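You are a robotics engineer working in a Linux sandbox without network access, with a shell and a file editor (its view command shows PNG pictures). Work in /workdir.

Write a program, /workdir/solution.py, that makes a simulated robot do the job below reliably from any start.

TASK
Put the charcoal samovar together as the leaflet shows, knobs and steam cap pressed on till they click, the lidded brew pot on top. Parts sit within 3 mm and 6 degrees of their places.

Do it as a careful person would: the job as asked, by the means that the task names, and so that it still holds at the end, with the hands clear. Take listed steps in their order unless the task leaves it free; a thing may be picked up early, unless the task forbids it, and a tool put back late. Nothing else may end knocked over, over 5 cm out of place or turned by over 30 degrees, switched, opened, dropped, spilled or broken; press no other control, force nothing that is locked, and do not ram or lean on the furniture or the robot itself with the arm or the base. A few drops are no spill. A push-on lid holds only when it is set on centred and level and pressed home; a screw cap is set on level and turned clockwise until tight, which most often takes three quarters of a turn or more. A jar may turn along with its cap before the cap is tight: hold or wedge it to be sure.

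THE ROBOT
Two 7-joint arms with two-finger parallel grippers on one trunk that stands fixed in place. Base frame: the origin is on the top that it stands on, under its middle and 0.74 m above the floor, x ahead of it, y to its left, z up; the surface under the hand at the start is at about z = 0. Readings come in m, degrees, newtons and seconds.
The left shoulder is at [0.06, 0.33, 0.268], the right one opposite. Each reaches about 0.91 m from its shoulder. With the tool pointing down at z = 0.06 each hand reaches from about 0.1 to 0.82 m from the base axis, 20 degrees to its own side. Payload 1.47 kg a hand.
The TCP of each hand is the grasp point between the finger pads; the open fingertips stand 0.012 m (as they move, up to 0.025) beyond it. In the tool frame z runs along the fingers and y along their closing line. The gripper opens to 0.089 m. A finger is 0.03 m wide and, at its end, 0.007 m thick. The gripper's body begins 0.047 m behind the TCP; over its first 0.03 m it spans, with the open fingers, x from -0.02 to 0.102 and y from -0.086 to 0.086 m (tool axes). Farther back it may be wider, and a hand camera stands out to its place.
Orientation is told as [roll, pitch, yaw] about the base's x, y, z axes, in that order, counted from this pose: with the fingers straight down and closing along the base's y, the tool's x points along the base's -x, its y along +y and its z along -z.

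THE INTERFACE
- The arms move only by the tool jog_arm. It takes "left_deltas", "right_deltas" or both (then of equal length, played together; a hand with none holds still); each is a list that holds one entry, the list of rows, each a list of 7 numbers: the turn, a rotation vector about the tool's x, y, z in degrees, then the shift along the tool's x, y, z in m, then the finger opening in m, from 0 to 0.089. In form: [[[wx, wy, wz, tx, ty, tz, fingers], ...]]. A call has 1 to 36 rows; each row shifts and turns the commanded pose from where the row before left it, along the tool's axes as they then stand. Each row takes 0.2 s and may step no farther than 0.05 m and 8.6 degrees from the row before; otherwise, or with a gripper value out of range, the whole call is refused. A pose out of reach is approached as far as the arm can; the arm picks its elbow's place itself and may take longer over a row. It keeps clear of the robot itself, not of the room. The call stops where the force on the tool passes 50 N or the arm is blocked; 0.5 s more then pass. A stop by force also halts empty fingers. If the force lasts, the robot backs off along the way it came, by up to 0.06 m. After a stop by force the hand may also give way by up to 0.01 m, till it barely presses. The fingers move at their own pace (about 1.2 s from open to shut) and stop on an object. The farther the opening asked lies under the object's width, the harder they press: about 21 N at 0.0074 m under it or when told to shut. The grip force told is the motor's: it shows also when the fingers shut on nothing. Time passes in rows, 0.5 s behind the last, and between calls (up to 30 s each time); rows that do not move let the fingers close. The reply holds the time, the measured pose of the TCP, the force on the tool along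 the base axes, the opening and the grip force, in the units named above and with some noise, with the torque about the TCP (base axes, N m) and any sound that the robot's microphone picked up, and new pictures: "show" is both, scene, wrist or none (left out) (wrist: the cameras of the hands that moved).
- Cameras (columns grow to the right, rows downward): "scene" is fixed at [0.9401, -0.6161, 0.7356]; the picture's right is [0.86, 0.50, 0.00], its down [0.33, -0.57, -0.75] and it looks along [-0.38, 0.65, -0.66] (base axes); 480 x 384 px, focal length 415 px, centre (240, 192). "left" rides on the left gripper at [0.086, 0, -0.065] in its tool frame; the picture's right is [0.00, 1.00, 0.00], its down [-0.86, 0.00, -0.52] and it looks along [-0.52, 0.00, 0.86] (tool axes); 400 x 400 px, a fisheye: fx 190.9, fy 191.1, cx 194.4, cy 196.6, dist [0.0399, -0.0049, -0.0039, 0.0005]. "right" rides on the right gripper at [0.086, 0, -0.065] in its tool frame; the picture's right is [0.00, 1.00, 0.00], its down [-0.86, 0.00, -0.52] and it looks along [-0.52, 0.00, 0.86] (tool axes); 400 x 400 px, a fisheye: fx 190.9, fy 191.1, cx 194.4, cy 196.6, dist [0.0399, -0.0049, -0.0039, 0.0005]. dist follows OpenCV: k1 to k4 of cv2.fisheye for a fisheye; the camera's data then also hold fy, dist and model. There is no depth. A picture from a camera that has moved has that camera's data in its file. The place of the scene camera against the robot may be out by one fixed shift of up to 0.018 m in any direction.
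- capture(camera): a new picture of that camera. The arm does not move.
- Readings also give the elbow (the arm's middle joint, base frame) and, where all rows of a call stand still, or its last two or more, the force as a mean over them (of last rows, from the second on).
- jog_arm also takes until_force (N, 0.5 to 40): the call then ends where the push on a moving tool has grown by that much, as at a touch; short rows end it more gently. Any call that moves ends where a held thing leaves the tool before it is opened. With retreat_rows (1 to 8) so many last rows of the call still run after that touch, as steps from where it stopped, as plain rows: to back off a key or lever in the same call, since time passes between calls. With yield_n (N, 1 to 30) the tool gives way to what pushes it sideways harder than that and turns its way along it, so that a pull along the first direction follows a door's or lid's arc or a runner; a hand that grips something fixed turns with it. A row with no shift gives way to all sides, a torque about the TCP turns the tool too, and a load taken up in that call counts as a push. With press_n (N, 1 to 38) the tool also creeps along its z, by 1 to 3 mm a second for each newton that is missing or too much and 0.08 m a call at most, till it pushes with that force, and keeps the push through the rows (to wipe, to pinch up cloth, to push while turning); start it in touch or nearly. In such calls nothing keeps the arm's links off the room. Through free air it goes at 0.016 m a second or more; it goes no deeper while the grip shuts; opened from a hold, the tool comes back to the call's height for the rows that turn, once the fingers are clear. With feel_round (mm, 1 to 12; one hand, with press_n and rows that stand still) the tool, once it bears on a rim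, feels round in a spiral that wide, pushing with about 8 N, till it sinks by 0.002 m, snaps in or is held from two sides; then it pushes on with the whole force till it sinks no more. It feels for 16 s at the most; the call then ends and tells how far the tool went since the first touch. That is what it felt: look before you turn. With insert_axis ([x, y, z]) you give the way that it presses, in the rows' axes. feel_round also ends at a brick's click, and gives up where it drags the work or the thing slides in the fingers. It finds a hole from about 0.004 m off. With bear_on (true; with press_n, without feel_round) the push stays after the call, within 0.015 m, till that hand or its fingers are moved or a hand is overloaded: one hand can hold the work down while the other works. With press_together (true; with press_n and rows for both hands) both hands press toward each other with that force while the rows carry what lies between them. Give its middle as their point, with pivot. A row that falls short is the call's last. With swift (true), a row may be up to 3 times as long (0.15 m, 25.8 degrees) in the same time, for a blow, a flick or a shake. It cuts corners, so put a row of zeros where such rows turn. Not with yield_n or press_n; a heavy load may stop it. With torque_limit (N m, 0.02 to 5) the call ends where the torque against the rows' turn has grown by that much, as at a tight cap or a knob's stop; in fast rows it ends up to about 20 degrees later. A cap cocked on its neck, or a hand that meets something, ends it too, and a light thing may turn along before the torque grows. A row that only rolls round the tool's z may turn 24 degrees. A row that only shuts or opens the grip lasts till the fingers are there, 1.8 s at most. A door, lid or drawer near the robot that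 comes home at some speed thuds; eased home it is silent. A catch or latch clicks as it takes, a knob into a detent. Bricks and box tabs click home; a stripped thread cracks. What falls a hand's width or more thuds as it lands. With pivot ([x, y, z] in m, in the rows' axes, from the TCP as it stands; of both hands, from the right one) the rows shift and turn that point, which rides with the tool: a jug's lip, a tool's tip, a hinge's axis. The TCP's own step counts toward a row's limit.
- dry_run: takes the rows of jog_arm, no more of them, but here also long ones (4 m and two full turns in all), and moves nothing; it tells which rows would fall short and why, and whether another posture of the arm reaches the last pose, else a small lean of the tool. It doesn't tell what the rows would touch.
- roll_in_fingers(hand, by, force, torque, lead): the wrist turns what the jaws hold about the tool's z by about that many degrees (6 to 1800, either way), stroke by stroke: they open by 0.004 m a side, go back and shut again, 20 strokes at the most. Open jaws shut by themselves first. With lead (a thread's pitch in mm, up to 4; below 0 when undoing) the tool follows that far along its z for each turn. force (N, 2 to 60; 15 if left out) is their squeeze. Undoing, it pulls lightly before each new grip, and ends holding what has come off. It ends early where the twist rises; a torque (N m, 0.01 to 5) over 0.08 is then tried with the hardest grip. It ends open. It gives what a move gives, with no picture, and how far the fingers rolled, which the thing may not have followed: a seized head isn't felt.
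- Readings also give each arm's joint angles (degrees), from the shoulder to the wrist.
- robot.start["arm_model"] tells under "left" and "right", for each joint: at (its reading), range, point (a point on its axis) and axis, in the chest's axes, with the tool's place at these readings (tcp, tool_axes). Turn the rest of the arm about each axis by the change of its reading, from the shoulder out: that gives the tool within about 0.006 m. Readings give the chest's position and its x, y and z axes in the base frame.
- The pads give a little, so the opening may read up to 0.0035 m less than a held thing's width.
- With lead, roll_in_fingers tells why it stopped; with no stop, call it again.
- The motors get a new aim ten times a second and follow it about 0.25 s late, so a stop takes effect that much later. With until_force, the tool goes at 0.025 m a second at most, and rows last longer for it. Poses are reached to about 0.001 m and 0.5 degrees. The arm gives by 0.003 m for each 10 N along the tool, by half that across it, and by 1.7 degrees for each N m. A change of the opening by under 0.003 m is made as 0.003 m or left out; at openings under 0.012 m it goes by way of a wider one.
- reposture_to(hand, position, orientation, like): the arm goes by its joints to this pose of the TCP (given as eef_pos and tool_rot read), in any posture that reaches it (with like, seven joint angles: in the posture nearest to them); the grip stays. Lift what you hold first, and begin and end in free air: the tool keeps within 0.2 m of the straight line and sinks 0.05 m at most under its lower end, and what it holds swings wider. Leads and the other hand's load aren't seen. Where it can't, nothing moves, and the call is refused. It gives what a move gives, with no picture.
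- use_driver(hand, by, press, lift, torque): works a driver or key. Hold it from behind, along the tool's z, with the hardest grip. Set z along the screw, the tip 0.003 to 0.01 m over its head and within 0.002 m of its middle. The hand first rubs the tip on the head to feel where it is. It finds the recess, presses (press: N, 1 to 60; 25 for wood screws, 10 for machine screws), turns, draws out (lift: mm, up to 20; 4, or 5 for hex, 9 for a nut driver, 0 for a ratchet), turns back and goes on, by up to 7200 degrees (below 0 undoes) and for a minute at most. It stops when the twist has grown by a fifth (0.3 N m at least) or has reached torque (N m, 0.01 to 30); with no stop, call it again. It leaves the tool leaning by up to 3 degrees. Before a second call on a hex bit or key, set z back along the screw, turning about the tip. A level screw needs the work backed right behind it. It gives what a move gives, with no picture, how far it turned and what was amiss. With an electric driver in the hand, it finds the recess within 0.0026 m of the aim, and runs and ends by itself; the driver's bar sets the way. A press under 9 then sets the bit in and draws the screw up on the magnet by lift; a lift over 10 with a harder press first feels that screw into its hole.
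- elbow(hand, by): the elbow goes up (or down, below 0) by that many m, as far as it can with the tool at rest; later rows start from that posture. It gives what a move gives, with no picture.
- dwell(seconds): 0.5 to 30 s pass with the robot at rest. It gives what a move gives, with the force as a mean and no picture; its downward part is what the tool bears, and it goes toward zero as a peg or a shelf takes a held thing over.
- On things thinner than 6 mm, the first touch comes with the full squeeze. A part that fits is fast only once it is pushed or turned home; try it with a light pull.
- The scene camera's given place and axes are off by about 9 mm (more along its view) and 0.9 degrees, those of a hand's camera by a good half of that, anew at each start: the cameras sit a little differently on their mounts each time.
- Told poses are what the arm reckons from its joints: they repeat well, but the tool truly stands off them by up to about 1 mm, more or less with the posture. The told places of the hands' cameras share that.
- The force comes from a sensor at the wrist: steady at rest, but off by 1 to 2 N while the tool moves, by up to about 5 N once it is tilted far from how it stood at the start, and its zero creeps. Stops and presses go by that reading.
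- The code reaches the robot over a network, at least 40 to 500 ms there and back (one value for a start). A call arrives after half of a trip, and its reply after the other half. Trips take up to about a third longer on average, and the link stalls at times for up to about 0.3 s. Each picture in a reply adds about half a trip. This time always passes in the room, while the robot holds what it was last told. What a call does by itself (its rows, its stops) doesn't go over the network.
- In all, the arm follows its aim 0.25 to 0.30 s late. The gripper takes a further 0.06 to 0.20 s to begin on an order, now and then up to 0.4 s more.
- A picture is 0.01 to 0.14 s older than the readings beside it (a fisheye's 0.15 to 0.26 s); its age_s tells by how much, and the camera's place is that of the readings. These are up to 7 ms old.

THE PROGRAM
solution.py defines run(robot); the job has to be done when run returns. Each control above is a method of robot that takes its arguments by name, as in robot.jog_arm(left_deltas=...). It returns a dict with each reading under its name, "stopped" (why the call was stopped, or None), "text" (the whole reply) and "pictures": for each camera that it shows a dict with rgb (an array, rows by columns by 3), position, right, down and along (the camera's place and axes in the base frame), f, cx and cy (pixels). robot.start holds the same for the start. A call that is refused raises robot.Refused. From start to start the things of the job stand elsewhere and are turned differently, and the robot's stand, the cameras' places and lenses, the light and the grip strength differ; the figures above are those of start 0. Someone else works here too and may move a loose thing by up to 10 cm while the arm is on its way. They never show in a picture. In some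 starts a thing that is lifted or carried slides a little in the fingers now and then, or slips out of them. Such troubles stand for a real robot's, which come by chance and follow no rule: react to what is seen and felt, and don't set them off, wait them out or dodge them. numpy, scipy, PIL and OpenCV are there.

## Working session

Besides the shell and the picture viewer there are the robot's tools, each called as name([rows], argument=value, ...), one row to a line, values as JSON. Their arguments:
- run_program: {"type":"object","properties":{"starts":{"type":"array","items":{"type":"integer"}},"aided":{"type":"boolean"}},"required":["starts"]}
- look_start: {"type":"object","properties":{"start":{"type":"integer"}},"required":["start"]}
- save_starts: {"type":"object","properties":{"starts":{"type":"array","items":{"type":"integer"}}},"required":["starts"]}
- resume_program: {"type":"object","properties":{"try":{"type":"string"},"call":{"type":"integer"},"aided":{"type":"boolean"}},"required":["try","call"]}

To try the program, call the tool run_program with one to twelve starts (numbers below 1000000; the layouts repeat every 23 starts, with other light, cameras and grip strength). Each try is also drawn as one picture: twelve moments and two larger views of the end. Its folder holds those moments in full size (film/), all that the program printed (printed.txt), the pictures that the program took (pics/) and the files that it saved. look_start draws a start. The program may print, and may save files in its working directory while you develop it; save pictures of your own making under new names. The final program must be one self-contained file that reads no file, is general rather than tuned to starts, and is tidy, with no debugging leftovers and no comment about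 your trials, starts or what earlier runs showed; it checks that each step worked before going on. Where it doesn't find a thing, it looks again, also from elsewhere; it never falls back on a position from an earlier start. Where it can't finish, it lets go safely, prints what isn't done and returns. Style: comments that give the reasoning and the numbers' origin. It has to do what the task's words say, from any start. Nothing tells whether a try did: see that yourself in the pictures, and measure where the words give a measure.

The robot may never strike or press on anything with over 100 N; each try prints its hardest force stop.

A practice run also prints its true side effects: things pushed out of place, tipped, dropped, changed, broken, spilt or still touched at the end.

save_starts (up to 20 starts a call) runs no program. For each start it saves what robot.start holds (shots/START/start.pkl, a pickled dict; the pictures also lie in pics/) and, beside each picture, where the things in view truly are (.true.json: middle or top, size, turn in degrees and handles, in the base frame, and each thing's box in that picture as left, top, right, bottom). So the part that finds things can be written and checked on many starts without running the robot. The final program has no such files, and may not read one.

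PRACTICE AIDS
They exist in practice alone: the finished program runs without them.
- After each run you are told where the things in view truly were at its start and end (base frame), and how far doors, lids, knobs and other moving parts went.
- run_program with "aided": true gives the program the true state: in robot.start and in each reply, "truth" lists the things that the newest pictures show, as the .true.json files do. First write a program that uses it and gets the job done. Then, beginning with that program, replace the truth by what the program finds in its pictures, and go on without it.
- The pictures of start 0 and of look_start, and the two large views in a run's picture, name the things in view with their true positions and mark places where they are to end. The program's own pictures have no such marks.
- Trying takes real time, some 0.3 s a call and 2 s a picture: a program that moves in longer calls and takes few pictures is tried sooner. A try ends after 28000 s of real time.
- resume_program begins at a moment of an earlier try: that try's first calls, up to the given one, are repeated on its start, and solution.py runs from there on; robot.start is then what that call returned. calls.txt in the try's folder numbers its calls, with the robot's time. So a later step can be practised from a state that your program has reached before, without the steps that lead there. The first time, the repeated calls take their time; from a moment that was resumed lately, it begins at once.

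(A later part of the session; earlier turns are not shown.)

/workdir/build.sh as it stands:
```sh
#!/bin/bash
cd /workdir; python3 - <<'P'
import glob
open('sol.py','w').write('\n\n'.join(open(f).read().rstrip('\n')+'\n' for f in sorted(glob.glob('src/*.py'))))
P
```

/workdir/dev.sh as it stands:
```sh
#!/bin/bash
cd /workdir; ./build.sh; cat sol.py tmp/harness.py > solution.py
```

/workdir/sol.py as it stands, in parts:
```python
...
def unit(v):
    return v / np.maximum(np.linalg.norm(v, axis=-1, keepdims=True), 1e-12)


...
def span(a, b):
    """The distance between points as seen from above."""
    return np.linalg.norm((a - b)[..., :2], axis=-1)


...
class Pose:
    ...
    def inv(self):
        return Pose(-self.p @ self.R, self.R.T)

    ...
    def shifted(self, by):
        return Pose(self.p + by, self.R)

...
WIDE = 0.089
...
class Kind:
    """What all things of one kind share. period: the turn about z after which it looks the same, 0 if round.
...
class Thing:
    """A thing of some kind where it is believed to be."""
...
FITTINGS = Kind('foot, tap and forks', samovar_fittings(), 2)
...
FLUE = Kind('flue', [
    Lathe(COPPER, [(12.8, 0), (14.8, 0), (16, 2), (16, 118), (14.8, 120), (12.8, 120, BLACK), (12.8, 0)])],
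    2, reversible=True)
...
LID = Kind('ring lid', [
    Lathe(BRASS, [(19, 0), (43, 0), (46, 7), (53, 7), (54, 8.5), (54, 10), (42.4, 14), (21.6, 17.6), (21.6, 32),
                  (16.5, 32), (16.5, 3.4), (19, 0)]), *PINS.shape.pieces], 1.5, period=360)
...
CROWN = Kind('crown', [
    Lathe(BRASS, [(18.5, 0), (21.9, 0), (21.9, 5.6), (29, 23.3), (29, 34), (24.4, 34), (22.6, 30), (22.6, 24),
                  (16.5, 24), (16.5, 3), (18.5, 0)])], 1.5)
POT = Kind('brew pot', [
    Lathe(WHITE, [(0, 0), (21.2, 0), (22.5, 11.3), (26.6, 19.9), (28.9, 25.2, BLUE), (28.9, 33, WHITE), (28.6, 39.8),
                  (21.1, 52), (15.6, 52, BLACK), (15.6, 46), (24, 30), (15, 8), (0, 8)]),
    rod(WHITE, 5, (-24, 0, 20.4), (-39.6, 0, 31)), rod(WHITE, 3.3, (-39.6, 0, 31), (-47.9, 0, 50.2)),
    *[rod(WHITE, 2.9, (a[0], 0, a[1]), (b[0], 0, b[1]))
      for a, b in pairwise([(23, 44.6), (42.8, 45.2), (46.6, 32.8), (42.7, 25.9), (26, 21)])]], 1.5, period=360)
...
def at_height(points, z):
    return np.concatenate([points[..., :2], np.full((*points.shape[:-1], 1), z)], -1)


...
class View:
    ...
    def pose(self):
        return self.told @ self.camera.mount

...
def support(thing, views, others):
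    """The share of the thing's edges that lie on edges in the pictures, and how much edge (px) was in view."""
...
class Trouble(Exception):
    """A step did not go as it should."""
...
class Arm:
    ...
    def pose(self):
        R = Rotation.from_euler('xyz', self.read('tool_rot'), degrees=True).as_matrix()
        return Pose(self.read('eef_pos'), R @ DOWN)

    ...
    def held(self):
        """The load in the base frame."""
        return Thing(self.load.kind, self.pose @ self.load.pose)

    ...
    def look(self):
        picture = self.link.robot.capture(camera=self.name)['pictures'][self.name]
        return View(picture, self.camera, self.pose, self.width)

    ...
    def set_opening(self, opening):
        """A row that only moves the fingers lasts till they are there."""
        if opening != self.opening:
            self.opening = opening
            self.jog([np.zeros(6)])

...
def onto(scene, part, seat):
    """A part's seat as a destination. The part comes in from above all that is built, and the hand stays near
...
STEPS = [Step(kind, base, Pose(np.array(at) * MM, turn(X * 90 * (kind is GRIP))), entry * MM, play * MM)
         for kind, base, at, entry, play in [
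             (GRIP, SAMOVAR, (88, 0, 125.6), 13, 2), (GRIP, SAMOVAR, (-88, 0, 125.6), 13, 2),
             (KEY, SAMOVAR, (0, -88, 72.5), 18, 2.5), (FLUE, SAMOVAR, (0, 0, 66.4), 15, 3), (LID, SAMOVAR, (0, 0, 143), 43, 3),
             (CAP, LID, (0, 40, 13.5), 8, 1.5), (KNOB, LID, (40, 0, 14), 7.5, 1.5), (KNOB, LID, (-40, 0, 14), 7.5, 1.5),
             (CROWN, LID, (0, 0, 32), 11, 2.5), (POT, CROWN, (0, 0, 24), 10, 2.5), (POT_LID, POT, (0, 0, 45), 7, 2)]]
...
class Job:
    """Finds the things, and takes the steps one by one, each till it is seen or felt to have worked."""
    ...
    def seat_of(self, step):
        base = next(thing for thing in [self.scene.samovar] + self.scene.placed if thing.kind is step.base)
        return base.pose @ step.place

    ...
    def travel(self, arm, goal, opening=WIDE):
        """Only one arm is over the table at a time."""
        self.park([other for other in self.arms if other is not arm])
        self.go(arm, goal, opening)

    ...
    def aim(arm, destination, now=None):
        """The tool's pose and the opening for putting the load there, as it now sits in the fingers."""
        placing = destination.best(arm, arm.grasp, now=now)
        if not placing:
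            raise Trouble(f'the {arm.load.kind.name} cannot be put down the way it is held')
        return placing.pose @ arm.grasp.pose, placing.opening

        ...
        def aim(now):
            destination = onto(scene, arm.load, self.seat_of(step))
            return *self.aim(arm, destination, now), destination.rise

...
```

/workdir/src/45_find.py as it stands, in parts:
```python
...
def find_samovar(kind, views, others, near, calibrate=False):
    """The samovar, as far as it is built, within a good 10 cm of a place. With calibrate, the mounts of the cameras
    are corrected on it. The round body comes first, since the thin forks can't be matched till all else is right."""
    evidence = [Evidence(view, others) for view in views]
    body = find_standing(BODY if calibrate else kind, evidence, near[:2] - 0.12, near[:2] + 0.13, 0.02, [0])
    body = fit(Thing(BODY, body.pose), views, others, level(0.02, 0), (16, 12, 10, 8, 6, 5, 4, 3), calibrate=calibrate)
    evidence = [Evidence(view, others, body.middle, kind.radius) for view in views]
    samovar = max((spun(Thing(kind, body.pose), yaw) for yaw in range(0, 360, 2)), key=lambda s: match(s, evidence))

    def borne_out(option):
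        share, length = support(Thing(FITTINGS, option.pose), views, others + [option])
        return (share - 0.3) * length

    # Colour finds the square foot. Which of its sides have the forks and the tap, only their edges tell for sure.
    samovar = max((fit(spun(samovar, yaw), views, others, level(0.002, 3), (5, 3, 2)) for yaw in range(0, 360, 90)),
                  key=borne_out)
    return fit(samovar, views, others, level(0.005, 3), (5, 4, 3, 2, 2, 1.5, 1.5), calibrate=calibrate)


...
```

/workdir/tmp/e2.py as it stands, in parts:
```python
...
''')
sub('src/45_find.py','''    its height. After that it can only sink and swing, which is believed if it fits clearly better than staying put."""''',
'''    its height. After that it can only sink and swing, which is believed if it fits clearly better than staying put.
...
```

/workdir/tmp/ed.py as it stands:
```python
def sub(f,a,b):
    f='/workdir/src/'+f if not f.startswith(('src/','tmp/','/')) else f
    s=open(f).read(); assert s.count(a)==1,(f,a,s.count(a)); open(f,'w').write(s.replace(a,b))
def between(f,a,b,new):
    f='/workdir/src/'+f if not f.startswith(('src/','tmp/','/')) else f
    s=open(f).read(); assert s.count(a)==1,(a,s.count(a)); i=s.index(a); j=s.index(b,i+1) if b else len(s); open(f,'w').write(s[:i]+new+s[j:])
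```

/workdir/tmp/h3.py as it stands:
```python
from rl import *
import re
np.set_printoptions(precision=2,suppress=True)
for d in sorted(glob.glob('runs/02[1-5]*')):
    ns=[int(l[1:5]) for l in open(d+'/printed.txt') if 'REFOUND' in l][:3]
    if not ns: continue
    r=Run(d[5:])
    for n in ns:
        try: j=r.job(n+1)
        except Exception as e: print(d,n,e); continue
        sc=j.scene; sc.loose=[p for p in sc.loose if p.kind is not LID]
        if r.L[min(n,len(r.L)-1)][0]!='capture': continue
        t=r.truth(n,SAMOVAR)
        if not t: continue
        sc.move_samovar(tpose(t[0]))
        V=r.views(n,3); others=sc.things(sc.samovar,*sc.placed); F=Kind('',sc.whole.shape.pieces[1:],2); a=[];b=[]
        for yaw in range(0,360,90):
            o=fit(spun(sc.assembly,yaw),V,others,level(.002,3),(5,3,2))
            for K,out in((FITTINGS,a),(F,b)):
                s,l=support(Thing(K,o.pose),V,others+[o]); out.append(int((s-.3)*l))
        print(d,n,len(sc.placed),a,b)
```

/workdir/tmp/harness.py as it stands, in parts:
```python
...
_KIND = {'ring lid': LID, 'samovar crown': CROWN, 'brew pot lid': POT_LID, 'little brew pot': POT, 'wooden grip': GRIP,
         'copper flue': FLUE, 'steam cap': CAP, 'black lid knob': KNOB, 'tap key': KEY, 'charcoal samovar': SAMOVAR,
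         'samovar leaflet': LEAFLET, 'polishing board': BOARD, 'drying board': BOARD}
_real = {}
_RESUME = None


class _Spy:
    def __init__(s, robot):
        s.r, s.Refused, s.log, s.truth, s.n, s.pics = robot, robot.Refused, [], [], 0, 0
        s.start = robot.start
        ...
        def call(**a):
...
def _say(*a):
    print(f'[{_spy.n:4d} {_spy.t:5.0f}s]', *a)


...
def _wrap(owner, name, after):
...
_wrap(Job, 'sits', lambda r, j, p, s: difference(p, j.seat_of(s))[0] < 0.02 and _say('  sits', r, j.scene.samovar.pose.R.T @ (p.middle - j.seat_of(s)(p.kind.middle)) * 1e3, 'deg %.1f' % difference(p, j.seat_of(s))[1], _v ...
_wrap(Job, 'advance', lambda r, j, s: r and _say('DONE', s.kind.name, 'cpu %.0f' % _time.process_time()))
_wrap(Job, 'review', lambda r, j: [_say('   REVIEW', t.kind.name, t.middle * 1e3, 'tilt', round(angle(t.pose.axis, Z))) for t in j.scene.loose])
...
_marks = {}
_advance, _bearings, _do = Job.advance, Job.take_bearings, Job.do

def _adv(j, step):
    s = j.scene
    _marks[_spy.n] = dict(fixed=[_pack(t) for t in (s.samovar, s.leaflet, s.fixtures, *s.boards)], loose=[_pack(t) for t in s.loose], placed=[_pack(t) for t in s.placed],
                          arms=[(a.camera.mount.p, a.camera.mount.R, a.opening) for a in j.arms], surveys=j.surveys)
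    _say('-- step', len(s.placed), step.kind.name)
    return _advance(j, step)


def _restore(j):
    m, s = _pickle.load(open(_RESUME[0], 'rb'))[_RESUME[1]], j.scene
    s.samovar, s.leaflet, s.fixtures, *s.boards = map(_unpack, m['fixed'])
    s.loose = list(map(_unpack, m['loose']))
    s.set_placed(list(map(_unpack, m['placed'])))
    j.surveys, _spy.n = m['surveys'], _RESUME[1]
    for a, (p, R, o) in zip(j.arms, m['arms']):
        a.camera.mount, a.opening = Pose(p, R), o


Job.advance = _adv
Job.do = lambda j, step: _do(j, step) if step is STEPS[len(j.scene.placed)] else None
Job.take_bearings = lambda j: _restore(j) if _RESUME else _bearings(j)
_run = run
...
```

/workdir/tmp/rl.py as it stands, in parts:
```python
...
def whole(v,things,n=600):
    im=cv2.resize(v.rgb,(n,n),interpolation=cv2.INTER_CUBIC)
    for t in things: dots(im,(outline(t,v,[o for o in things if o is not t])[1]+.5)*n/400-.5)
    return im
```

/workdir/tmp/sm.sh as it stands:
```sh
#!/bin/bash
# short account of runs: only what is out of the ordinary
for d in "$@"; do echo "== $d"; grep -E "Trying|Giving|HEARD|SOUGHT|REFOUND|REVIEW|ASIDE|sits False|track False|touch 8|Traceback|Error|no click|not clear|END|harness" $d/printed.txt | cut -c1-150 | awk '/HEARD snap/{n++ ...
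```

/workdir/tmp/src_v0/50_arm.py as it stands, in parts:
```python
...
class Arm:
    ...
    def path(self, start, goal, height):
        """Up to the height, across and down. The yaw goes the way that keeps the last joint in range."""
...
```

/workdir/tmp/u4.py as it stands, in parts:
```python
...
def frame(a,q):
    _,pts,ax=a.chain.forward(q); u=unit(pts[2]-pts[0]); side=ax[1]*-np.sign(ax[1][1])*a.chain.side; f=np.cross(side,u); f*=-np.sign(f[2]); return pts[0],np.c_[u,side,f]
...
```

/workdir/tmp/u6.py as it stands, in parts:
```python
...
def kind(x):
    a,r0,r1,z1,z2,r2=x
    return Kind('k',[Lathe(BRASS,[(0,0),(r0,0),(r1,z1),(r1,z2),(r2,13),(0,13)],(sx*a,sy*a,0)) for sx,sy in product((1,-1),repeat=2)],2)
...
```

```bash
cd /workdir; cat > tmp/e1.py <<'EOF'
import sys; sys.path.insert(0,'tmp')
from ed import *
sub('45_find.py','''
    def borne_out(option):
        share, length = support(Thing(FITTINGS, option.pose), views, others + [option])''','''    off_axis = Kind('', [p for p in kind.shape.pieces if isinstance(p, Prism) or span(p.frame.p, 0) > 0.005], 2)

    def borne_out(option):
        share, length = support(Thing(off_axis, option.pose), views, others + [option])''')
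sub('45_find.py','Which of its sides have the forks and the tap, only their edges tell for sure.','Which of its sides have the forks, the tap and the key, only edges tell for sure.')
sub('tmp/h3.py',"Kind('',sc.whole.shape.pieces[1:],2)","Kind('', [p for p in sc.whole.shape.pieces if isinstance(p, Prism) or span(p.frame.p, 0) > 0.005], 2)")

# harness
h='tmp/harness.py'
sub(h,"_wrap(Job, 'advance', lambda r, j, s: r and _say('DONE', s.kind.name, 'cpu %.0f' % _time.process_time()))","_wrap(Job, 'advance', lambda r, j, s: s in j.done and _say('DONE', s.kind.name, 'cpu %.0f' % _time.process_time()))\n_wrap(Job, 'check_over', lambda r, j: _say('CHECKED'))")
sub(h,"_advance, _bearings, _do = Job.advance, Job.take_bearings, Job.do","_advance, _bearings = Job.advance, Job.take_bearings")
sub(h,"surveys=j.surveys)\n    _say('-- step', len(s.placed), step.kind.name)","surveys=j.surveys, done=[STEPS.index(d) for d in j.done], shaken=j.shaken)\n    _say('-- step', STEPS.index(step), step.kind.name)")
sub(h,"    j.surveys, _spy.n =","    j.done, j.shaken = {STEPS[k]: p for k, p in zip(m.get('done', range(11)), s.placed)}, m.get('shaken', False)\n    j.surveys, _spy.n =")
sub(h,"Job.do = lambda j, step: _do(j, step) if step is STEPS[len(j.scene.placed)] else None\n","")
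EOF
./py tmp/e1.py; ./build.sh; ./py tmp/h3.py | tail -6; time ./py tmp/y3.py 2>&1 | cut -c1-250
```

```text
< truncated: earlier output is in /tmp/bash_jobs.1000/1a9e30efbec4/stdout >
63 9s
    boards [np.float64(1.0), np.float64(1.0)] fixtures 0.53 parts [(' lid', 1), ('flue', 1), (' pot', 3), ('rown', 1), (' lid', 2), (' key', 1), ('grip', 3), ('grip', 1), ('knob', 3), ('knob', 1), (' cap', 1)]
017_start39 left [-0.5  0.8  0. ] yaw 0.1 0.69 9s
017_start39 right [ 0.5 -0.7  0. ] yaw -0.1 0.61 9s
    boards [np.float64(1.0), np.float64(0.0)] fixtures 0.54 parts [(' lid', 1), ('flue', 4), (' pot', 1), ('rown', 2), (' lid', 2), (' key', 2), ('grip', 2), ('grip', 4), ('knob', 2), ('knob', 2), (' cap', 2)]
018_start30 left [-0.8  0.3  0. ] yaw 0.4 0.71 9s
018_start30 right [0.6 0.3 0. ] yaw 0.2 0.74 9s
    boards [np.float64(0.0), np.float64(1.0)] fixtures 0.69 parts [(' lid', 1), ('flue', 1), (' pot', 2), ('rown', 2), (' lid', 2), (' key', 1), ('grip', 1), ('grip', 1), ('knob', 1), ('knob', 1), (' cap', 1)]
019_start25 left [-0.8  0.   0. ] yaw -0.5 0.73 9s
019_start25 right [-0.3  2.   0. ] yaw -0.3 0.65 9s
    boards [np.float64(1.0), np.float64(0.0)] fixtures 0.56 parts [(' lid', 1), ('flue', 1), (' pot', 2), ('rown', 0), (' lid', 1), (' key', 2), ('grip', 2), ('grip', 2), ('knob', 3), ('knob', 3), (' cap', 1)]
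019_start53 left [0.3 0.5 0. ] yaw 0.3 0.67 9s
019_start53 right [-1.3 -0.3  0. ] yaw 0.1 0.71 9s
    boards [np.float64(1.0), np.float64(0.0)] fixtures 0.66 parts [(' lid', 0), ('flue', 2), (' pot', 1), ('rown', 1), (' lid', 1), (' key', 3), ('grip', 2), ('grip', 2), ('knob', 3), ('knob', 2), (' cap', 2)]
021_start26 left [-0.7  0.5  0. ] yaw -0.3 0.66 9s
021_start26 right [ 0.6 -0.2  0. ] yaw -0.6 0.67 9s
    boards [np.float64(0.0), np.float64(1.0)] fixtures 0.64 parts [(' lid', 0), ('flue', 1), (' pot', 1), ('rown', 1), (' lid', 1), (' key', 1), ('grip', 1), ('grip', 1), ('knob', 2), ('knob', 2), (' cap', 3)]
021_start36 left [ 0.2  0.4 -0. ] yaw -0.1 0.61 9s
021_start36 right [-0.4 -1.2 -0. ] yaw 0.3 0.72 10s
    boards [np.float64(0.0), np.float64(0.0)] fixtures 0.65 parts [(' lid', 2), ('flue', 2), (' pot', 2), ('rown', 3), (' lid', 2), (' key', 1), ('grip', 2), ('grip', 2), ('knob', 3), ('knob', 2), (' cap', 1)]
022_start28 left [ 0.8 -0.8  0. ] yaw -0.4 0.66 10s
022_start28 right [ 0.4  0.1 -0. ] yaw -0.6 0.69 9s
    boards [np.float64(0.0), np.float64(1.0)] fixtures 0.59 parts [(' lid', 2), ('flue', 1), (' pot', 3), ('rown', 1), (' lid', 3), (' key', 1), ('grip', 1), ('grip', 0), ('knob', 2), ('knob', 0), (' cap', 2)]
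022_start38 left [-0.9 -1.   0. ] yaw 0.2 0.70 9s
022_start38 right [-0.4  1.1  0. ] yaw 0.2 0.60 9s
    boards [np.float64(0.0), np.float64(2.0)] fixtures 0.55 parts [(' lid', 1), ('flue', 2), (' pot', 2), ('rown', 2), (' lid', 2), (' key', 1), ('grip', 2), ('grip', 2), ('knob', 3), ('knob', 2), (' cap', 2)]
022_start46 left [1.6 0.1 0. ] yaw 0.2 0.66 9s
022_start46 right [ 0.7  0.4 -0. ] yaw 0.0 0.67 9s
    boards [np.float64(0.0), np.float64(0.0)] fixtures 0.59 parts [(' lid', 1), ('flue', 1), (' pot', 1), ('rown', 1), (' lid', 1), (' key', 1), ('grip', 1), ('grip', 1), ('knob', 1), ('knob', 1), (' cap', 0)]
022_start49 left [-1.1  1.   0. ] yaw -0.4 0.64 9s
022_start49 right [1.5 0.7 0. ] yaw -0.4 0.63 9s
    boards [np.float64(1.0), np.float64(1.0)] fixtures 0.56 parts [(' lid', 1), ('flue', 1), (' pot', 1), ('rown', 2), (' lid', 2), (' key', 2), ('grip', 2), ('grip', 1), ('knob', 2), ('knob', 3), (' cap', 1)]
024_start70 left [ 0.9  1.  -0. ] yaw 0.5 0.69 9s
024_start70 right [-0.7  0.1  0. ] yaw 0.3 0.68 10s
    boards [np.float64(0.0), np.float64(1.0)] fixtures 0.62 parts [(' lid', 1), ('flue', 1), (' pot', 2), ('rown', 1), (' lid', 1), (' key', 1), ('grip', 1), ('grip', 1), ('knob', 3), ('knob', 2), (' cap', 2)]
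024_start77 left [ 0.8 -0.6  0. ] yaw -0.4 0.67 10s
024_start77 right [-0.4 -0.1  0. ] yaw -0.6 0.73 9s
    boards [np.float64(1.0), np.float64(0.0)] fixtures 0.64 parts [(' lid', 2), ('flue', 1), (' pot', 1), ('rown', 1), (' lid', 2), (' key', 1), ('grip', 1), ('grip', 1), ('knob', 1), ('knob', 2), (' cap', 1)]
024_start79 left [ 1.7 -0.4  0. ] yaw 0.2 0.64 9
Still running in the background as job /tmp/bash_jobs.1000/1a9e30efbec4 (pid 9682).
```

```bash
cd /workdir; cat > tmp/e1.py <<'EOF'
import sys; sys.path.insert(0,'tmp')
from ed import *
h='tmp/harness.py'
sub(h,"_RESUME = None\n","_RESUME = None\n_DROP = None   # step -> how far before the seat the part is let fall, to practise the recovery\n_UNTIL = 99\n_ALL = list(STEPS)\n_tries = Counter()\n")
sub(h,"done=[STEPS.index(d) for d in j.done]","done=[_ALL.index(d) for d in j.done]")
sub(h,"    _say('-- step', STEPS.index(step), step.kind.name)\n","""    _say('-- step', _ALL.index(step), step.kind.name)
    _tries[step] += 1
    if _ALL.index(step) > _UNTIL:
        raise RuntimeError('enough')
    if _DROP is not None and _tries[step] > 7:
        _say('SKIPPED', step.kind.name, [(u['centre'], u['tilt']) for u in _spy.truth if _KIND.get(u['name']) is step.kind])
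        if step.kind in (FLUE, LID, CROWN, POT):
            raise RuntimeError('enough')
        STEPS.remove(step)
        j.doubts = 0
        return
""")
sub(h,"Job.advance = _adv\n","""_line_up = Job.line_up


def _lu(j, arm, step):
    if _DROP and (back := _DROP.pop(_ALL.index(step), None)) is not None:
        dest = onto(j.scene, arm.load, j.seat_of(step))
        tool, _ = j.aim(arm, dest)
        j.travel(arm, tool.shifted(Z * dest.rise + back * unit(at_height(arm.pose.p - tool.p, 0))))
        arm.set_opening(min(arm.width + 0.012, WIDE))
        arm.link.call('dwell', seconds=1.5)
        arm.set_opening(0)
        arm.look()
        _say('DROPPED', step.kind.name, 'from', j.scene.samovar.pose.inv(arm.held.middle) * 1e3, 'to',
             [(j.scene.samovar.pose.inv(u['centre']) * 1e3, u['tilt']) for u in _spy.truth if _KIND.get(u['name']) is step.kind])
        raise Trouble('dropped for practice')
    return _line_up(j, arm, step)


Job.line_up = _lu
Job.advance = _adv
""")
sub(h,"j.done, j.shaken = {STEPS[k]","j.done, j.shaken = {_ALL[k]")
sub('tmp/sm.sh','Trying|Giving','DROPPED|SKIPPED|SHOVE|NO PLAN|Trying|Giving')
EOF
./py tmp/e1.py
cat /tmp/bash_jobs.1000/1a9e30efbec4/stdout | (head -8; echo ...; tail -22) | cut -c1-220
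```

```text
runs/025_start73 138 0 [181, 0, 110, 8] [181, 0, 110, 8]
runs/025_start73 206 0 [188, -1, 122, 12] [188, -1, 122, 12]
runs/025_start73 274 0 [193, 8, 122, 19] [193, 8, 122, 19]
runs/025_start87 438 4 [39, -19, 38, -20] [59, -25, 14, -32]
runs/025_start87 549 4 [69, -6, 67, -4] [84, -8, 45, -18]
runs/025_start87 659 4 [30, -18, 30, -17] [48, -23, 14, -30]
016_start44 left [-1.4 -0.1 -0. ] yaw 0.6 0.68 10s
016_start44 right [ 0.  -0.5  0. ] yaw 0.5 0.63 9s
...
```

```bash
cd /workdir; tail -22 /tmp/bash_jobs.1000/1a9e30efbec4/stdout | cut -c1-220; ./dev.sh; echo "_DROP = {0: 0.03, 1: 0.0, 2: 0.02, 3: 0.025, 4: 0.02, 5: 0.02, 6: 0.03, 7: 0.0, 8: 0.02, 9: 0.015, 10: 0.02}" >> solution.py
```

```text
    boards [np.float64(0.0), np.float64(2.0)] fixtures 0.55 parts [(' lid', 1), ('flue', 2), (' pot', 2), ('rown', 2), (' lid', 2), (' key', 1), ('grip', 2), ('grip', 2), ('knob', 3), ('knob', 2), (' cap', 2)]
022_start46 left [1.6 0.1 0. ] yaw 0.2 0.66 9s
022_start46 right [ 0.7  0.4 -0. ] yaw 0.0 0.67 9s
    boards [np.float64(0.0), np.float64(0.0)] fixtures 0.59 parts [(' lid', 1), ('flue', 1), (' pot', 1), ('rown', 1), (' lid', 1), (' key', 1), ('grip', 1), ('grip', 1), ('knob', 1), ('knob', 1), (' cap', 0)]
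022_start49 left [-1.1  1.   0. ] yaw -0.4 0.64 9s
022_start49 right [1.5 0.7 0. ] yaw -0.4 0.63 9s
    boards [np.float64(1.0), np.float64(1.0)] fixtures 0.56 parts [(' lid', 1), ('flue', 1), (' pot', 1), ('rown', 2), (' lid', 2), (' key', 2), ('grip', 2), ('grip', 1), ('knob', 2), ('knob', 3), (' cap', 1)]
024_start70 left [ 0.9  1.  -0. ] yaw 0.5 0.69 9s
024_start70 right [-0.7  0.1  0. ] yaw 0.3 0.68 10s
    boards [np.float64(0.0), np.float64(1.0)] fixtures 0.62 parts [(' lid', 1), ('flue', 1), (' pot', 2), ('rown', 1), (' lid', 1), (' key', 1), ('grip', 1), ('grip', 1), ('knob', 3), ('knob', 2), (' cap', 2)]
024_start77 left [ 0.8 -0.6  0. ] yaw -0.4 0.67 10s
024_start77 right [-0.4 -0.1  0. ] yaw -0.6 0.73 9s
    boards [np.float64(1.0), np.float64(0.0)] fixtures 0.64 parts [(' lid', 2), ('flue', 1), (' pot', 1), ('rown', 1), (' lid', 2), (' key', 1), ('grip', 1), ('grip', 1), ('knob', 1), ('knob', 2), (' cap', 1)]
024_start79 left [ 1.7 -0.4  0. ] yaw 0.2 0.64 9s
024_start79 right [-0.4 -2.1  0. ] yaw -0.3 0.68 10s
    boards [np.float64(2.0), np.float64(1.0)] fixtures 0.65 parts [(' lid', 2), ('flue', 3), (' pot', 3), ('rown', 1), (' lid', 2), (' key', 3), ('grip', 3), ('grip', 3), ('knob', 3), ('knob', 2), (' cap', 3)]
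024_start87 left [ 1.1 -0.9  0. ] yaw 0.6 0.64 9s
024_start87 right [-1.2  0.3 -0. ] yaw 0.4 0.66 9s
    boards [np.float64(0.0), np.float64(0.0)] fixtures 0.63 parts [(' lid', 2), ('flue', 1), (' pot', 1), ('rown', 2), (' lid', 2), (' key', 2), ('grip', 2), ('grip', 1), ('knob', 2), ('knob', 0), (' cap', 1)]
024_start88 left [ 0.7  0.1 -0. ] yaw -0.4 0.72 9s
024_start88 right [-0.4  0.2  0. ] yaw -0.5 0.72 9s
    boards [np.float64(0.0), np.float64(0.0)] fixtures 0.65 parts [(' lid', 1), ('flue', 1), (' pot', 2), ('rown', 2), (' lid', 2), (' key', 1), ('grip', 1), ('grip', 1), ('knob', 2), ('knob', 1), (' cap', 1)]
```

run_program(starts=[78], aided=true)

```text
start 78: the program ran to its end; ended at 2098 s after 900 calls; force stops 0; side effects: none; picture: runs/026_start78/film.png
truly, at the start (base frame, m): charcoal samovar middle [0.586, -0.034, 0.075], turned -99.0 degrees; copper flue middle [0.607, -0.363, 0.07], turned 96.0 degrees; ring lid middle [0.387, 0.228, 0.026], turned -8.0 degrees; tap key middle [0.441, -0.237, 0.037], turned 116.0 degrees; wooden grip middle [0.567, -0.3, 0.019], turned 163.0 degrees; wooden grip middle [0.611, -0.432, 0.019], turned -148.0 degrees; samovar crown middle [0.467, 0.337, 0.027], turned -65.0 degrees; little brew pot middle [0.639, 0.158, 0.036], turned -63.0 degrees; brew pot lid middle [0.558, 0.263, 0.023], turned -152.0 degrees; black lid knob middle [0.519, -0.378, 0.021], turned 43.0 degrees; black lid knob middle [0.646, -0.17, 0.01], turned -174.0 degrees; steam cap middle [0.405, -0.298, 0.009], turned 43.0 degrees; samovar leaflet middle [0.186, -0.039, 0.133], turned 88.0 degrees; polishing board middle [0.559, -0.313, 0.015], turned 89.0 degrees; drying board middle [0.524, 0.217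, 0.005], turned 89.0 degrees
truly, at the end (base frame, m): charcoal samovar middle [0.586, -0.034, 0.075], turned -99.0 degrees; copper flue middle [0.614, -0.037, 0.126], turned -94.0 degrees; ring lid middle [0.476, 0.197, 0.026], turned -165.0 degrees; tap key middle [0.527, -0.024, 0.099], turned 77.0 degrees; wooden grip middle [0.566, -0.089, 0.009], turned -106.0 degrees; wooden grip middle [0.627, 0.049, 0.126], turned -99.0 degrees; samovar crown middle [0.467, 0.337, 0.027], turned -65.0 degrees; little brew pot middle [0.639, 0.158, 0.036], turned -63.0 degrees; brew pot lid middle [0.558, 0.263, 0.023], turned -152.0 degrees; black lid knob middle [0.519, -0.378, 0.021], turned 43.0 degrees; black lid knob middle [0.646, -0.17, 0.01], turned -174.0 degrees; steam cap middle [0.405, -0.298, 0.009], turned 43.0 degrees; drying board middle [0.524, 0.217, 0.005], turned 89.0 degrees; glass holder middle [0.422, 0.508, 0.038], turned 90.0 degrees; samovar leaflet middle [0.216, -0.04, 0.133], turned 96.0 degrees; glass board middle [0.38, 0.57, 0.005], turned 90.0 degrees
1660s] SOUGHT ring lid [495.8 143.2  41. ]
[ 765  1701s] examine ring lid [495.6 144.2  26. ] merit 0.45 d[-0.4 -0.8  0. ] tilt 180.0/180 yaw26.7
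[ 773  1722s]   track True [[0.56, 1895.96], [0.59, 197.62]] d[-0.  -0.9  0. ] yaw-0.1
[ 773  1722s]   sits True [-0.1 -1.1  0.6] deg 1.3 d[-0.1 -1.3  0.2] yaw-1.2 tilt -0.6
[ 781  1739s]   track True [[0.55, 1485.55], [0.53, 208.47]] d[ 0.5 -0.7  0. ] yaw-0.1
[ 781  1739s]   sits True [-0.3 -1.  -0.8] deg 2.6 d[-0.3 -0.8 -0.6] tilt 2.2/0 yaw2.5
[ 789  1753s]   track True [[0.63, 2161.82], [0.53, 302.94]] d[ 0.1 -0.5  0. ] yaw-0.0
[ 789  1753s]   sits True [-0.  -0.7  0.3] deg 0.7 d[-0.5 -1.8  0.7] tilt 0.7/0
[ 789  1753s] CHECKED
[ 789  1753s] NO PLAN
[ 789  1753s] SHOVE ring lid left lean 15 [45. 26.  0.]
[ 796  1782s] -- step 4 ring lid
[ 809  1814s] examine ring lid [526.6 163.6  26.4] merit 0.44 d[ 0.6 -0.4  0.4] tilt 179.1/180 yaw-7.3
[ 809  1814s] NO PLAN
[ 809  1814s] SHOVE ring lid left lean 0 [-45.  26.   0.]
[ 819  1852s] -- step 4 ring lid
[ 832  1884s] examine ring lid [488.3 185.1  26. ] merit 0.42 d[ 0.3 -0.9  0. ] tilt 180.0/180 yaw-8.4
[ 832  1884s] NO PLAN
[ 832  1884s] SHOVE ring lid left lean 0 [-36.8  36.8   0. ]
[ 839  1921s] -- step 4 ring lid
[ 850  1944s] examine ring lid [455.6 216.5  26. ] merit 0.44 d[-0.4 -0.5  0. ] tilt 180.0/180 yaw72.2
[ 850  1944s] NO PLAN
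[ 850  1944s] SHOVE ring lid left lean 0 [ 13.5 -50.2   0. ]
[ 858  1977s] -- step 4 ring lid
[ 870  1998s] examine ring lid [469. 173.  26.] merit 0.45 d[ 0. -1.  0.] tilt 180.0/180 yaw69.0
[ 870  1998s] NO PLAN
[ 870  1998s] SHOVE ring lid left lean 0 [52.  0.  0.]
[ 877  2026s] -- step 4 ring lid
[ 890  2058s] examine ring lid [513.6 171.9  26. ] merit 0.42 d[-0.4 -1.1  0. ] tilt 180.0/180 yaw-153.1
[ 890  2058s] NO PLAN
[ 890  2058s] SHOVE ring lid left lean 0 [-45.  26.   0.]
[ 900  2098s] -- step 4 ring lid
[ 900  2098s] SKIPPED ring lid [([0.514, 0.173, 0.026], 180)]
Traceback (most recent call last):
  File "solution.py", line 2341, in run
    _run(_spy)
    ~~~~^^^^^^
  File "solution.py", line 2155, in run
    job.work()
    ~~~~~~~~^^
  File "solution.py", line 2143, in work
    self.advance(step)
    ~~~~~~~~~~~~^^^^^^
  File "solution.py", line 2295, in _adv
    raise RuntimeError('enough')
RuntimeError: enough

[ 900  2098s] END {'reposture_to': array([252. , 701.2, 850.6]), 'capture': array([251. , 157.7,   0. ]), 'jog_arm': array([ 392. , 1090. , 1236.7]), 'dwell': array([ 5. ,  9.4, 10.6])} pictures 251 cpu 394
```

```bash
cd /workdir; grep -v "track True\|  sits True\|  load\|  rest\|touch 3" runs/026_start78/printed.txt | cut -c1-190 | sed -n '15,120p'
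```

```text
[  47    71s]    wooden grip [ 610.9 -430.7   19.9] tilt 90 yaw 32
[  47    71s]    lid knob [ 518.5 -377.4   19.6] tilt 4 yaw 8
[  47    71s]    lid knob [ 645.4 -169.6    9.9] tilt 99 yaw 176
[  47    71s]    steam cap [ 406.  -297.1    9.3] tilt 73 yaw 178
[  47    71s] -- step 0 wooden grip
[  58   127s] examine wooden grip [ 567.  -299.9   19. ] merit 0.63 d[-0.   0.1  0. ] yaw0.1 tilt -0.3
[  58   127s] plan wooden grip seat right cost 0.6 lean 10 18 w 18.000000000000004 open 38 30 gcost 0.10
[  67   144s]   taken w 18.0 grip 28.1 hover d[0.6 0.1 0. ] yaw0.0 tilt -0.3
[  71   153s] HEARD thud
[  74   157s] DROPPED wooden grip from [118.1   0.3 178.7] to [(array([ 58.3, -39.1,   9. ]), 9), (array([389.8,  59.8,  19. ]), 9)]
Trying again: dropped for practice.
[  74   157s] -- step 0 wooden grip
[  86   183s] examine wooden grip [ 593.4 -119.4   27.5] merit 0.00 d[ 27.4 -30.4  18.5] yaw-59.0 tilt 90.0
[  86   183s] SOUGHT wooden grip [565.5 -88.4   8.2]
[  98   212s] examine wooden grip [565.8 -88.7   9.3] merit 0.58 d[-0.2  0.3  0.3] yaw0.5 tilt 1.2
[  98   212s] CHECKED
[  98   212s] NO PLAN
Trying again: no hand can get at the wooden grip.
[  98   212s] -- step 0 wooden grip
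[ 110   243s] examine wooden grip [565.8 -88.6   9.2] merit 0.61 d[-0.2  0.4  0.2] yaw-0.4 tilt -0.8
[ 110   243s] CHECKED
[ 110   243s] NO PLAN
Trying again: no hand can get at the wooden grip.
[ 143   296s] REFOUND [614.  -37.7  -0. ] [[0.69, 3432.34], [0.56, 583.82]] d[-0.   0.9 -0. ] yaw-0.2
[ 143   296s]    REVIEW ring lid [387.1 226.5  26.6] tilt 1
[ 143   296s]    REVIEW flue [ 606.3 -363.    69.4] tilt 0
[ 143   296s]    REVIEW brew pot [638.8 155.8  36.8] tilt 1
[ 143   296s]    REVIEW crown [467.3 336.7  27.3] tilt 2
[ 143   296s]    REVIEW pot lid [557.8 261.7  23.4] tilt 1
[ 143   296s]    REVIEW tap key [ 440.8 -236.5   36.1] tilt 1
[ 143   296s]    REVIEW wooden grip [565.2 -88.4   7.9] tilt 91
[ 143   296s]    REVIEW wooden grip [ 610.6 -431.5   18.4] tilt 92
[ 143   296s]    REVIEW lid knob [ 518.1 -378.    18.8] tilt 2
[ 143   296s]    REVIEW lid knob [ 645.7 -169.7    9.3] tilt 94
[ 143   296s]    REVIEW steam cap [ 405.5 -293.2   10.8] tilt 59
[ 143   296s] -- step 0 wooden grip
[ 154   340s] examine wooden grip [565.6 -88.5   9.1] merit 0.64 d[-0.4  0.5  0.1] yaw-0.5 tilt -0.8
[ 154   340s] CHECKED
[ 154   340s] NO PLAN
Trying again: no hand can get at the wooden grip.
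[ 154   340s] -- step 0 wooden grip
[ 166   372s] examine wooden grip [565.9 -88.6   9.1] merit 0.64 d[-0.1  0.4  0.1] yaw-0.3 tilt -0.7
[ 166   372s] CHECKED
[ 166   372s] NO PLAN
Trying again: no hand can get at the wooden grip.
[ 166   372s] -- step 0 wooden grip
[ 178   404s] examine wooden grip [565.6 -88.5   9. ] merit 0.57 d[-0.4  0.5  0. ] yaw-0.1 tilt 0.1
[ 178   404s] CHECKED
[ 178   404s] NO PLAN
Trying again: no hand can get at the wooden grip.
[ 212   458s] REFOUND [613.7 -37.6   0. ] [[0.68, 3420.55], [0.59, 578.52]] d[-0.3  0.9  0. ] yaw-0.2
[ 212   458s]    REVIEW ring lid [387.1 226.6  26.1] tilt 1
[ 212   458s]    REVIEW flue [ 606.5 -362.8   69.9] tilt 0
[ 212   458s]    REVIEW brew pot [638.5 155.3  35.9] tilt 1
[ 212   458s]    REVIEW crown [467.4 336.5  26.1] tilt 0
[ 212   458s]    REVIEW pot lid [558.  261.6  23. ] tilt 2
[ 212   458s]    REVIEW tap key [ 441.1 -236.9   35.9] tilt 2
[ 212   458s]    REVIEW wooden grip [ 611.1 -431.9   18.1] tilt 89
[ 212   458s]    REVIEW wooden grip [565.4 -89.6   9.1] tilt 89
[ 212   458s]    REVIEW lid knob [ 645.7 -170.    10. ] tilt 93
[ 212   458s]    REVIEW lid knob [ 518.5 -377.8   19.2] tilt 1
[ 212   458s]    REVIEW steam cap [ 405.6 -297.9    9.9] tilt 63
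[ 212   458s] -- step 0 wooden grip
[ 223   509s] examine wooden grip [565.4 -88.6   9. ] merit 0.59 d[-0.6  0.4  0. ] yaw-0.1 tilt 0.2
[ 223   509s] CHECKED
[ 223   509s] NO PLAN
Trying again: no hand can get at the wooden grip.
[ 223   509s] -- step 0 wooden grip
[ 223   509s] SKIPPED wooden grip [([0.566, -0.089, 0.009], 9), ([0.611, -0.432, 0.019], 9)]
[ 223   509s] -- step 1 wooden grip
[ 235   541s] examine wooden grip [565.7 -88.4   9. ] merit 0.63 d[-0.3  0.6  0. ] yaw0.2 tilt -0.1
[ 235   541s] CHECKED
[ 235   541s] NO PLAN
Trying again: no hand can get at the wooden grip.
[ 235   541s] -- step 1 wooden grip
[ 247   574s] examine wooden grip [565.8 -88.6   9.1] merit 0.65 d[-0.2  0.4  0.1] yaw-0.3 tilt -0.6
[ 247   574s] CHECKED
[ 247   574s] NO PLAN
Trying again: no hand can get at the wooden grip.
[ 247   574s] -- step 1 wooden grip
[ 259   606s] examine wooden grip [565.7 -88.5   9.1] merit 0.62 d[-0.3  0.5  0.1] yaw-0.1 tilt -0.6
[ 259   606s] CHECKED
[ 259   606s] NO PLAN
Trying again: no hand can get at the wooden grip.
[ 292   659s] REFOUND [613.9 -37.7  -0. ] [[0.7, 3437.14], [0.57, 579.91]] d[-0.2  0.8 -0. ] yaw-0.3
[ 292   659s]    REVIEW ring lid [387.7 226.5  26.6] tilt 1
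[ 292   659s]    REVIEW flue [ 606.6 -362.6   71. ] tilt 0
[ 292   659s]    REVIEW brew pot [639.2 156.1  37.5] tilt 0
[ 292   659s]    REVIEW crown [467.6 336.7  26.9] tilt 2
[ 292   659s]    REVIEW pot lid [558.2 261.5  23.3] tilt 1
[ 292   659s]    REVIEW tap key [ 440.9 -236.5   35.6] tilt 1
[ 292   659s]    REVIEW wooden grip [ 611.6 -431.8   17.2] tilt 89
[ 292   659s]    REVIEW lid knob [ 646.4 -170.5    9. ] tilt 86
[ 292   659s]    REVIEW lid knob [ 518.8 -378.1   18.3] tilt 2
[ 292   659s]    REVIEW steam cap [ 405.9 -295.5    8.6] tilt 86
[ 292   659s] -- step 1 wooden grip
[ 303   704s] examine wooden grip [ 611.2 -432.    19.2] merit 0.68 d[0.2 0.  0.2] yaw-0.2 tilt 0.6
[ 303   704s] CHECKED
[ 303   704s] plan wooden grip seat right cost 1.5 lean 1 0 w 18.000000000000004 open 38 25 gcost 0.10
[ 312   725s]   taken w 17.7 grip 28.3 hover d[0.2 0.1 0.2] yaw-0.3 tilt 0.6
[ 318   735s] DROPPED wooden grip from [-88.   -0.3 178.6] to [(array([ 58.3, -39. ,   9. ]), 9), (array([-87.7,  -1. , 126. ]), 9)]
Trying again: dropped for practice.
[ 318   735s] -- step 1 wooden grip
[ 327   749s] examine wooden grip [627.1  49.5 126. ] merit 0.71 d[0.1 0.5 0. ] yaw-0.9 tilt -0.2
[ 327   749s] DONE wooden grip cpu 194
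[ 327   749s] -- step 2 tap key
```

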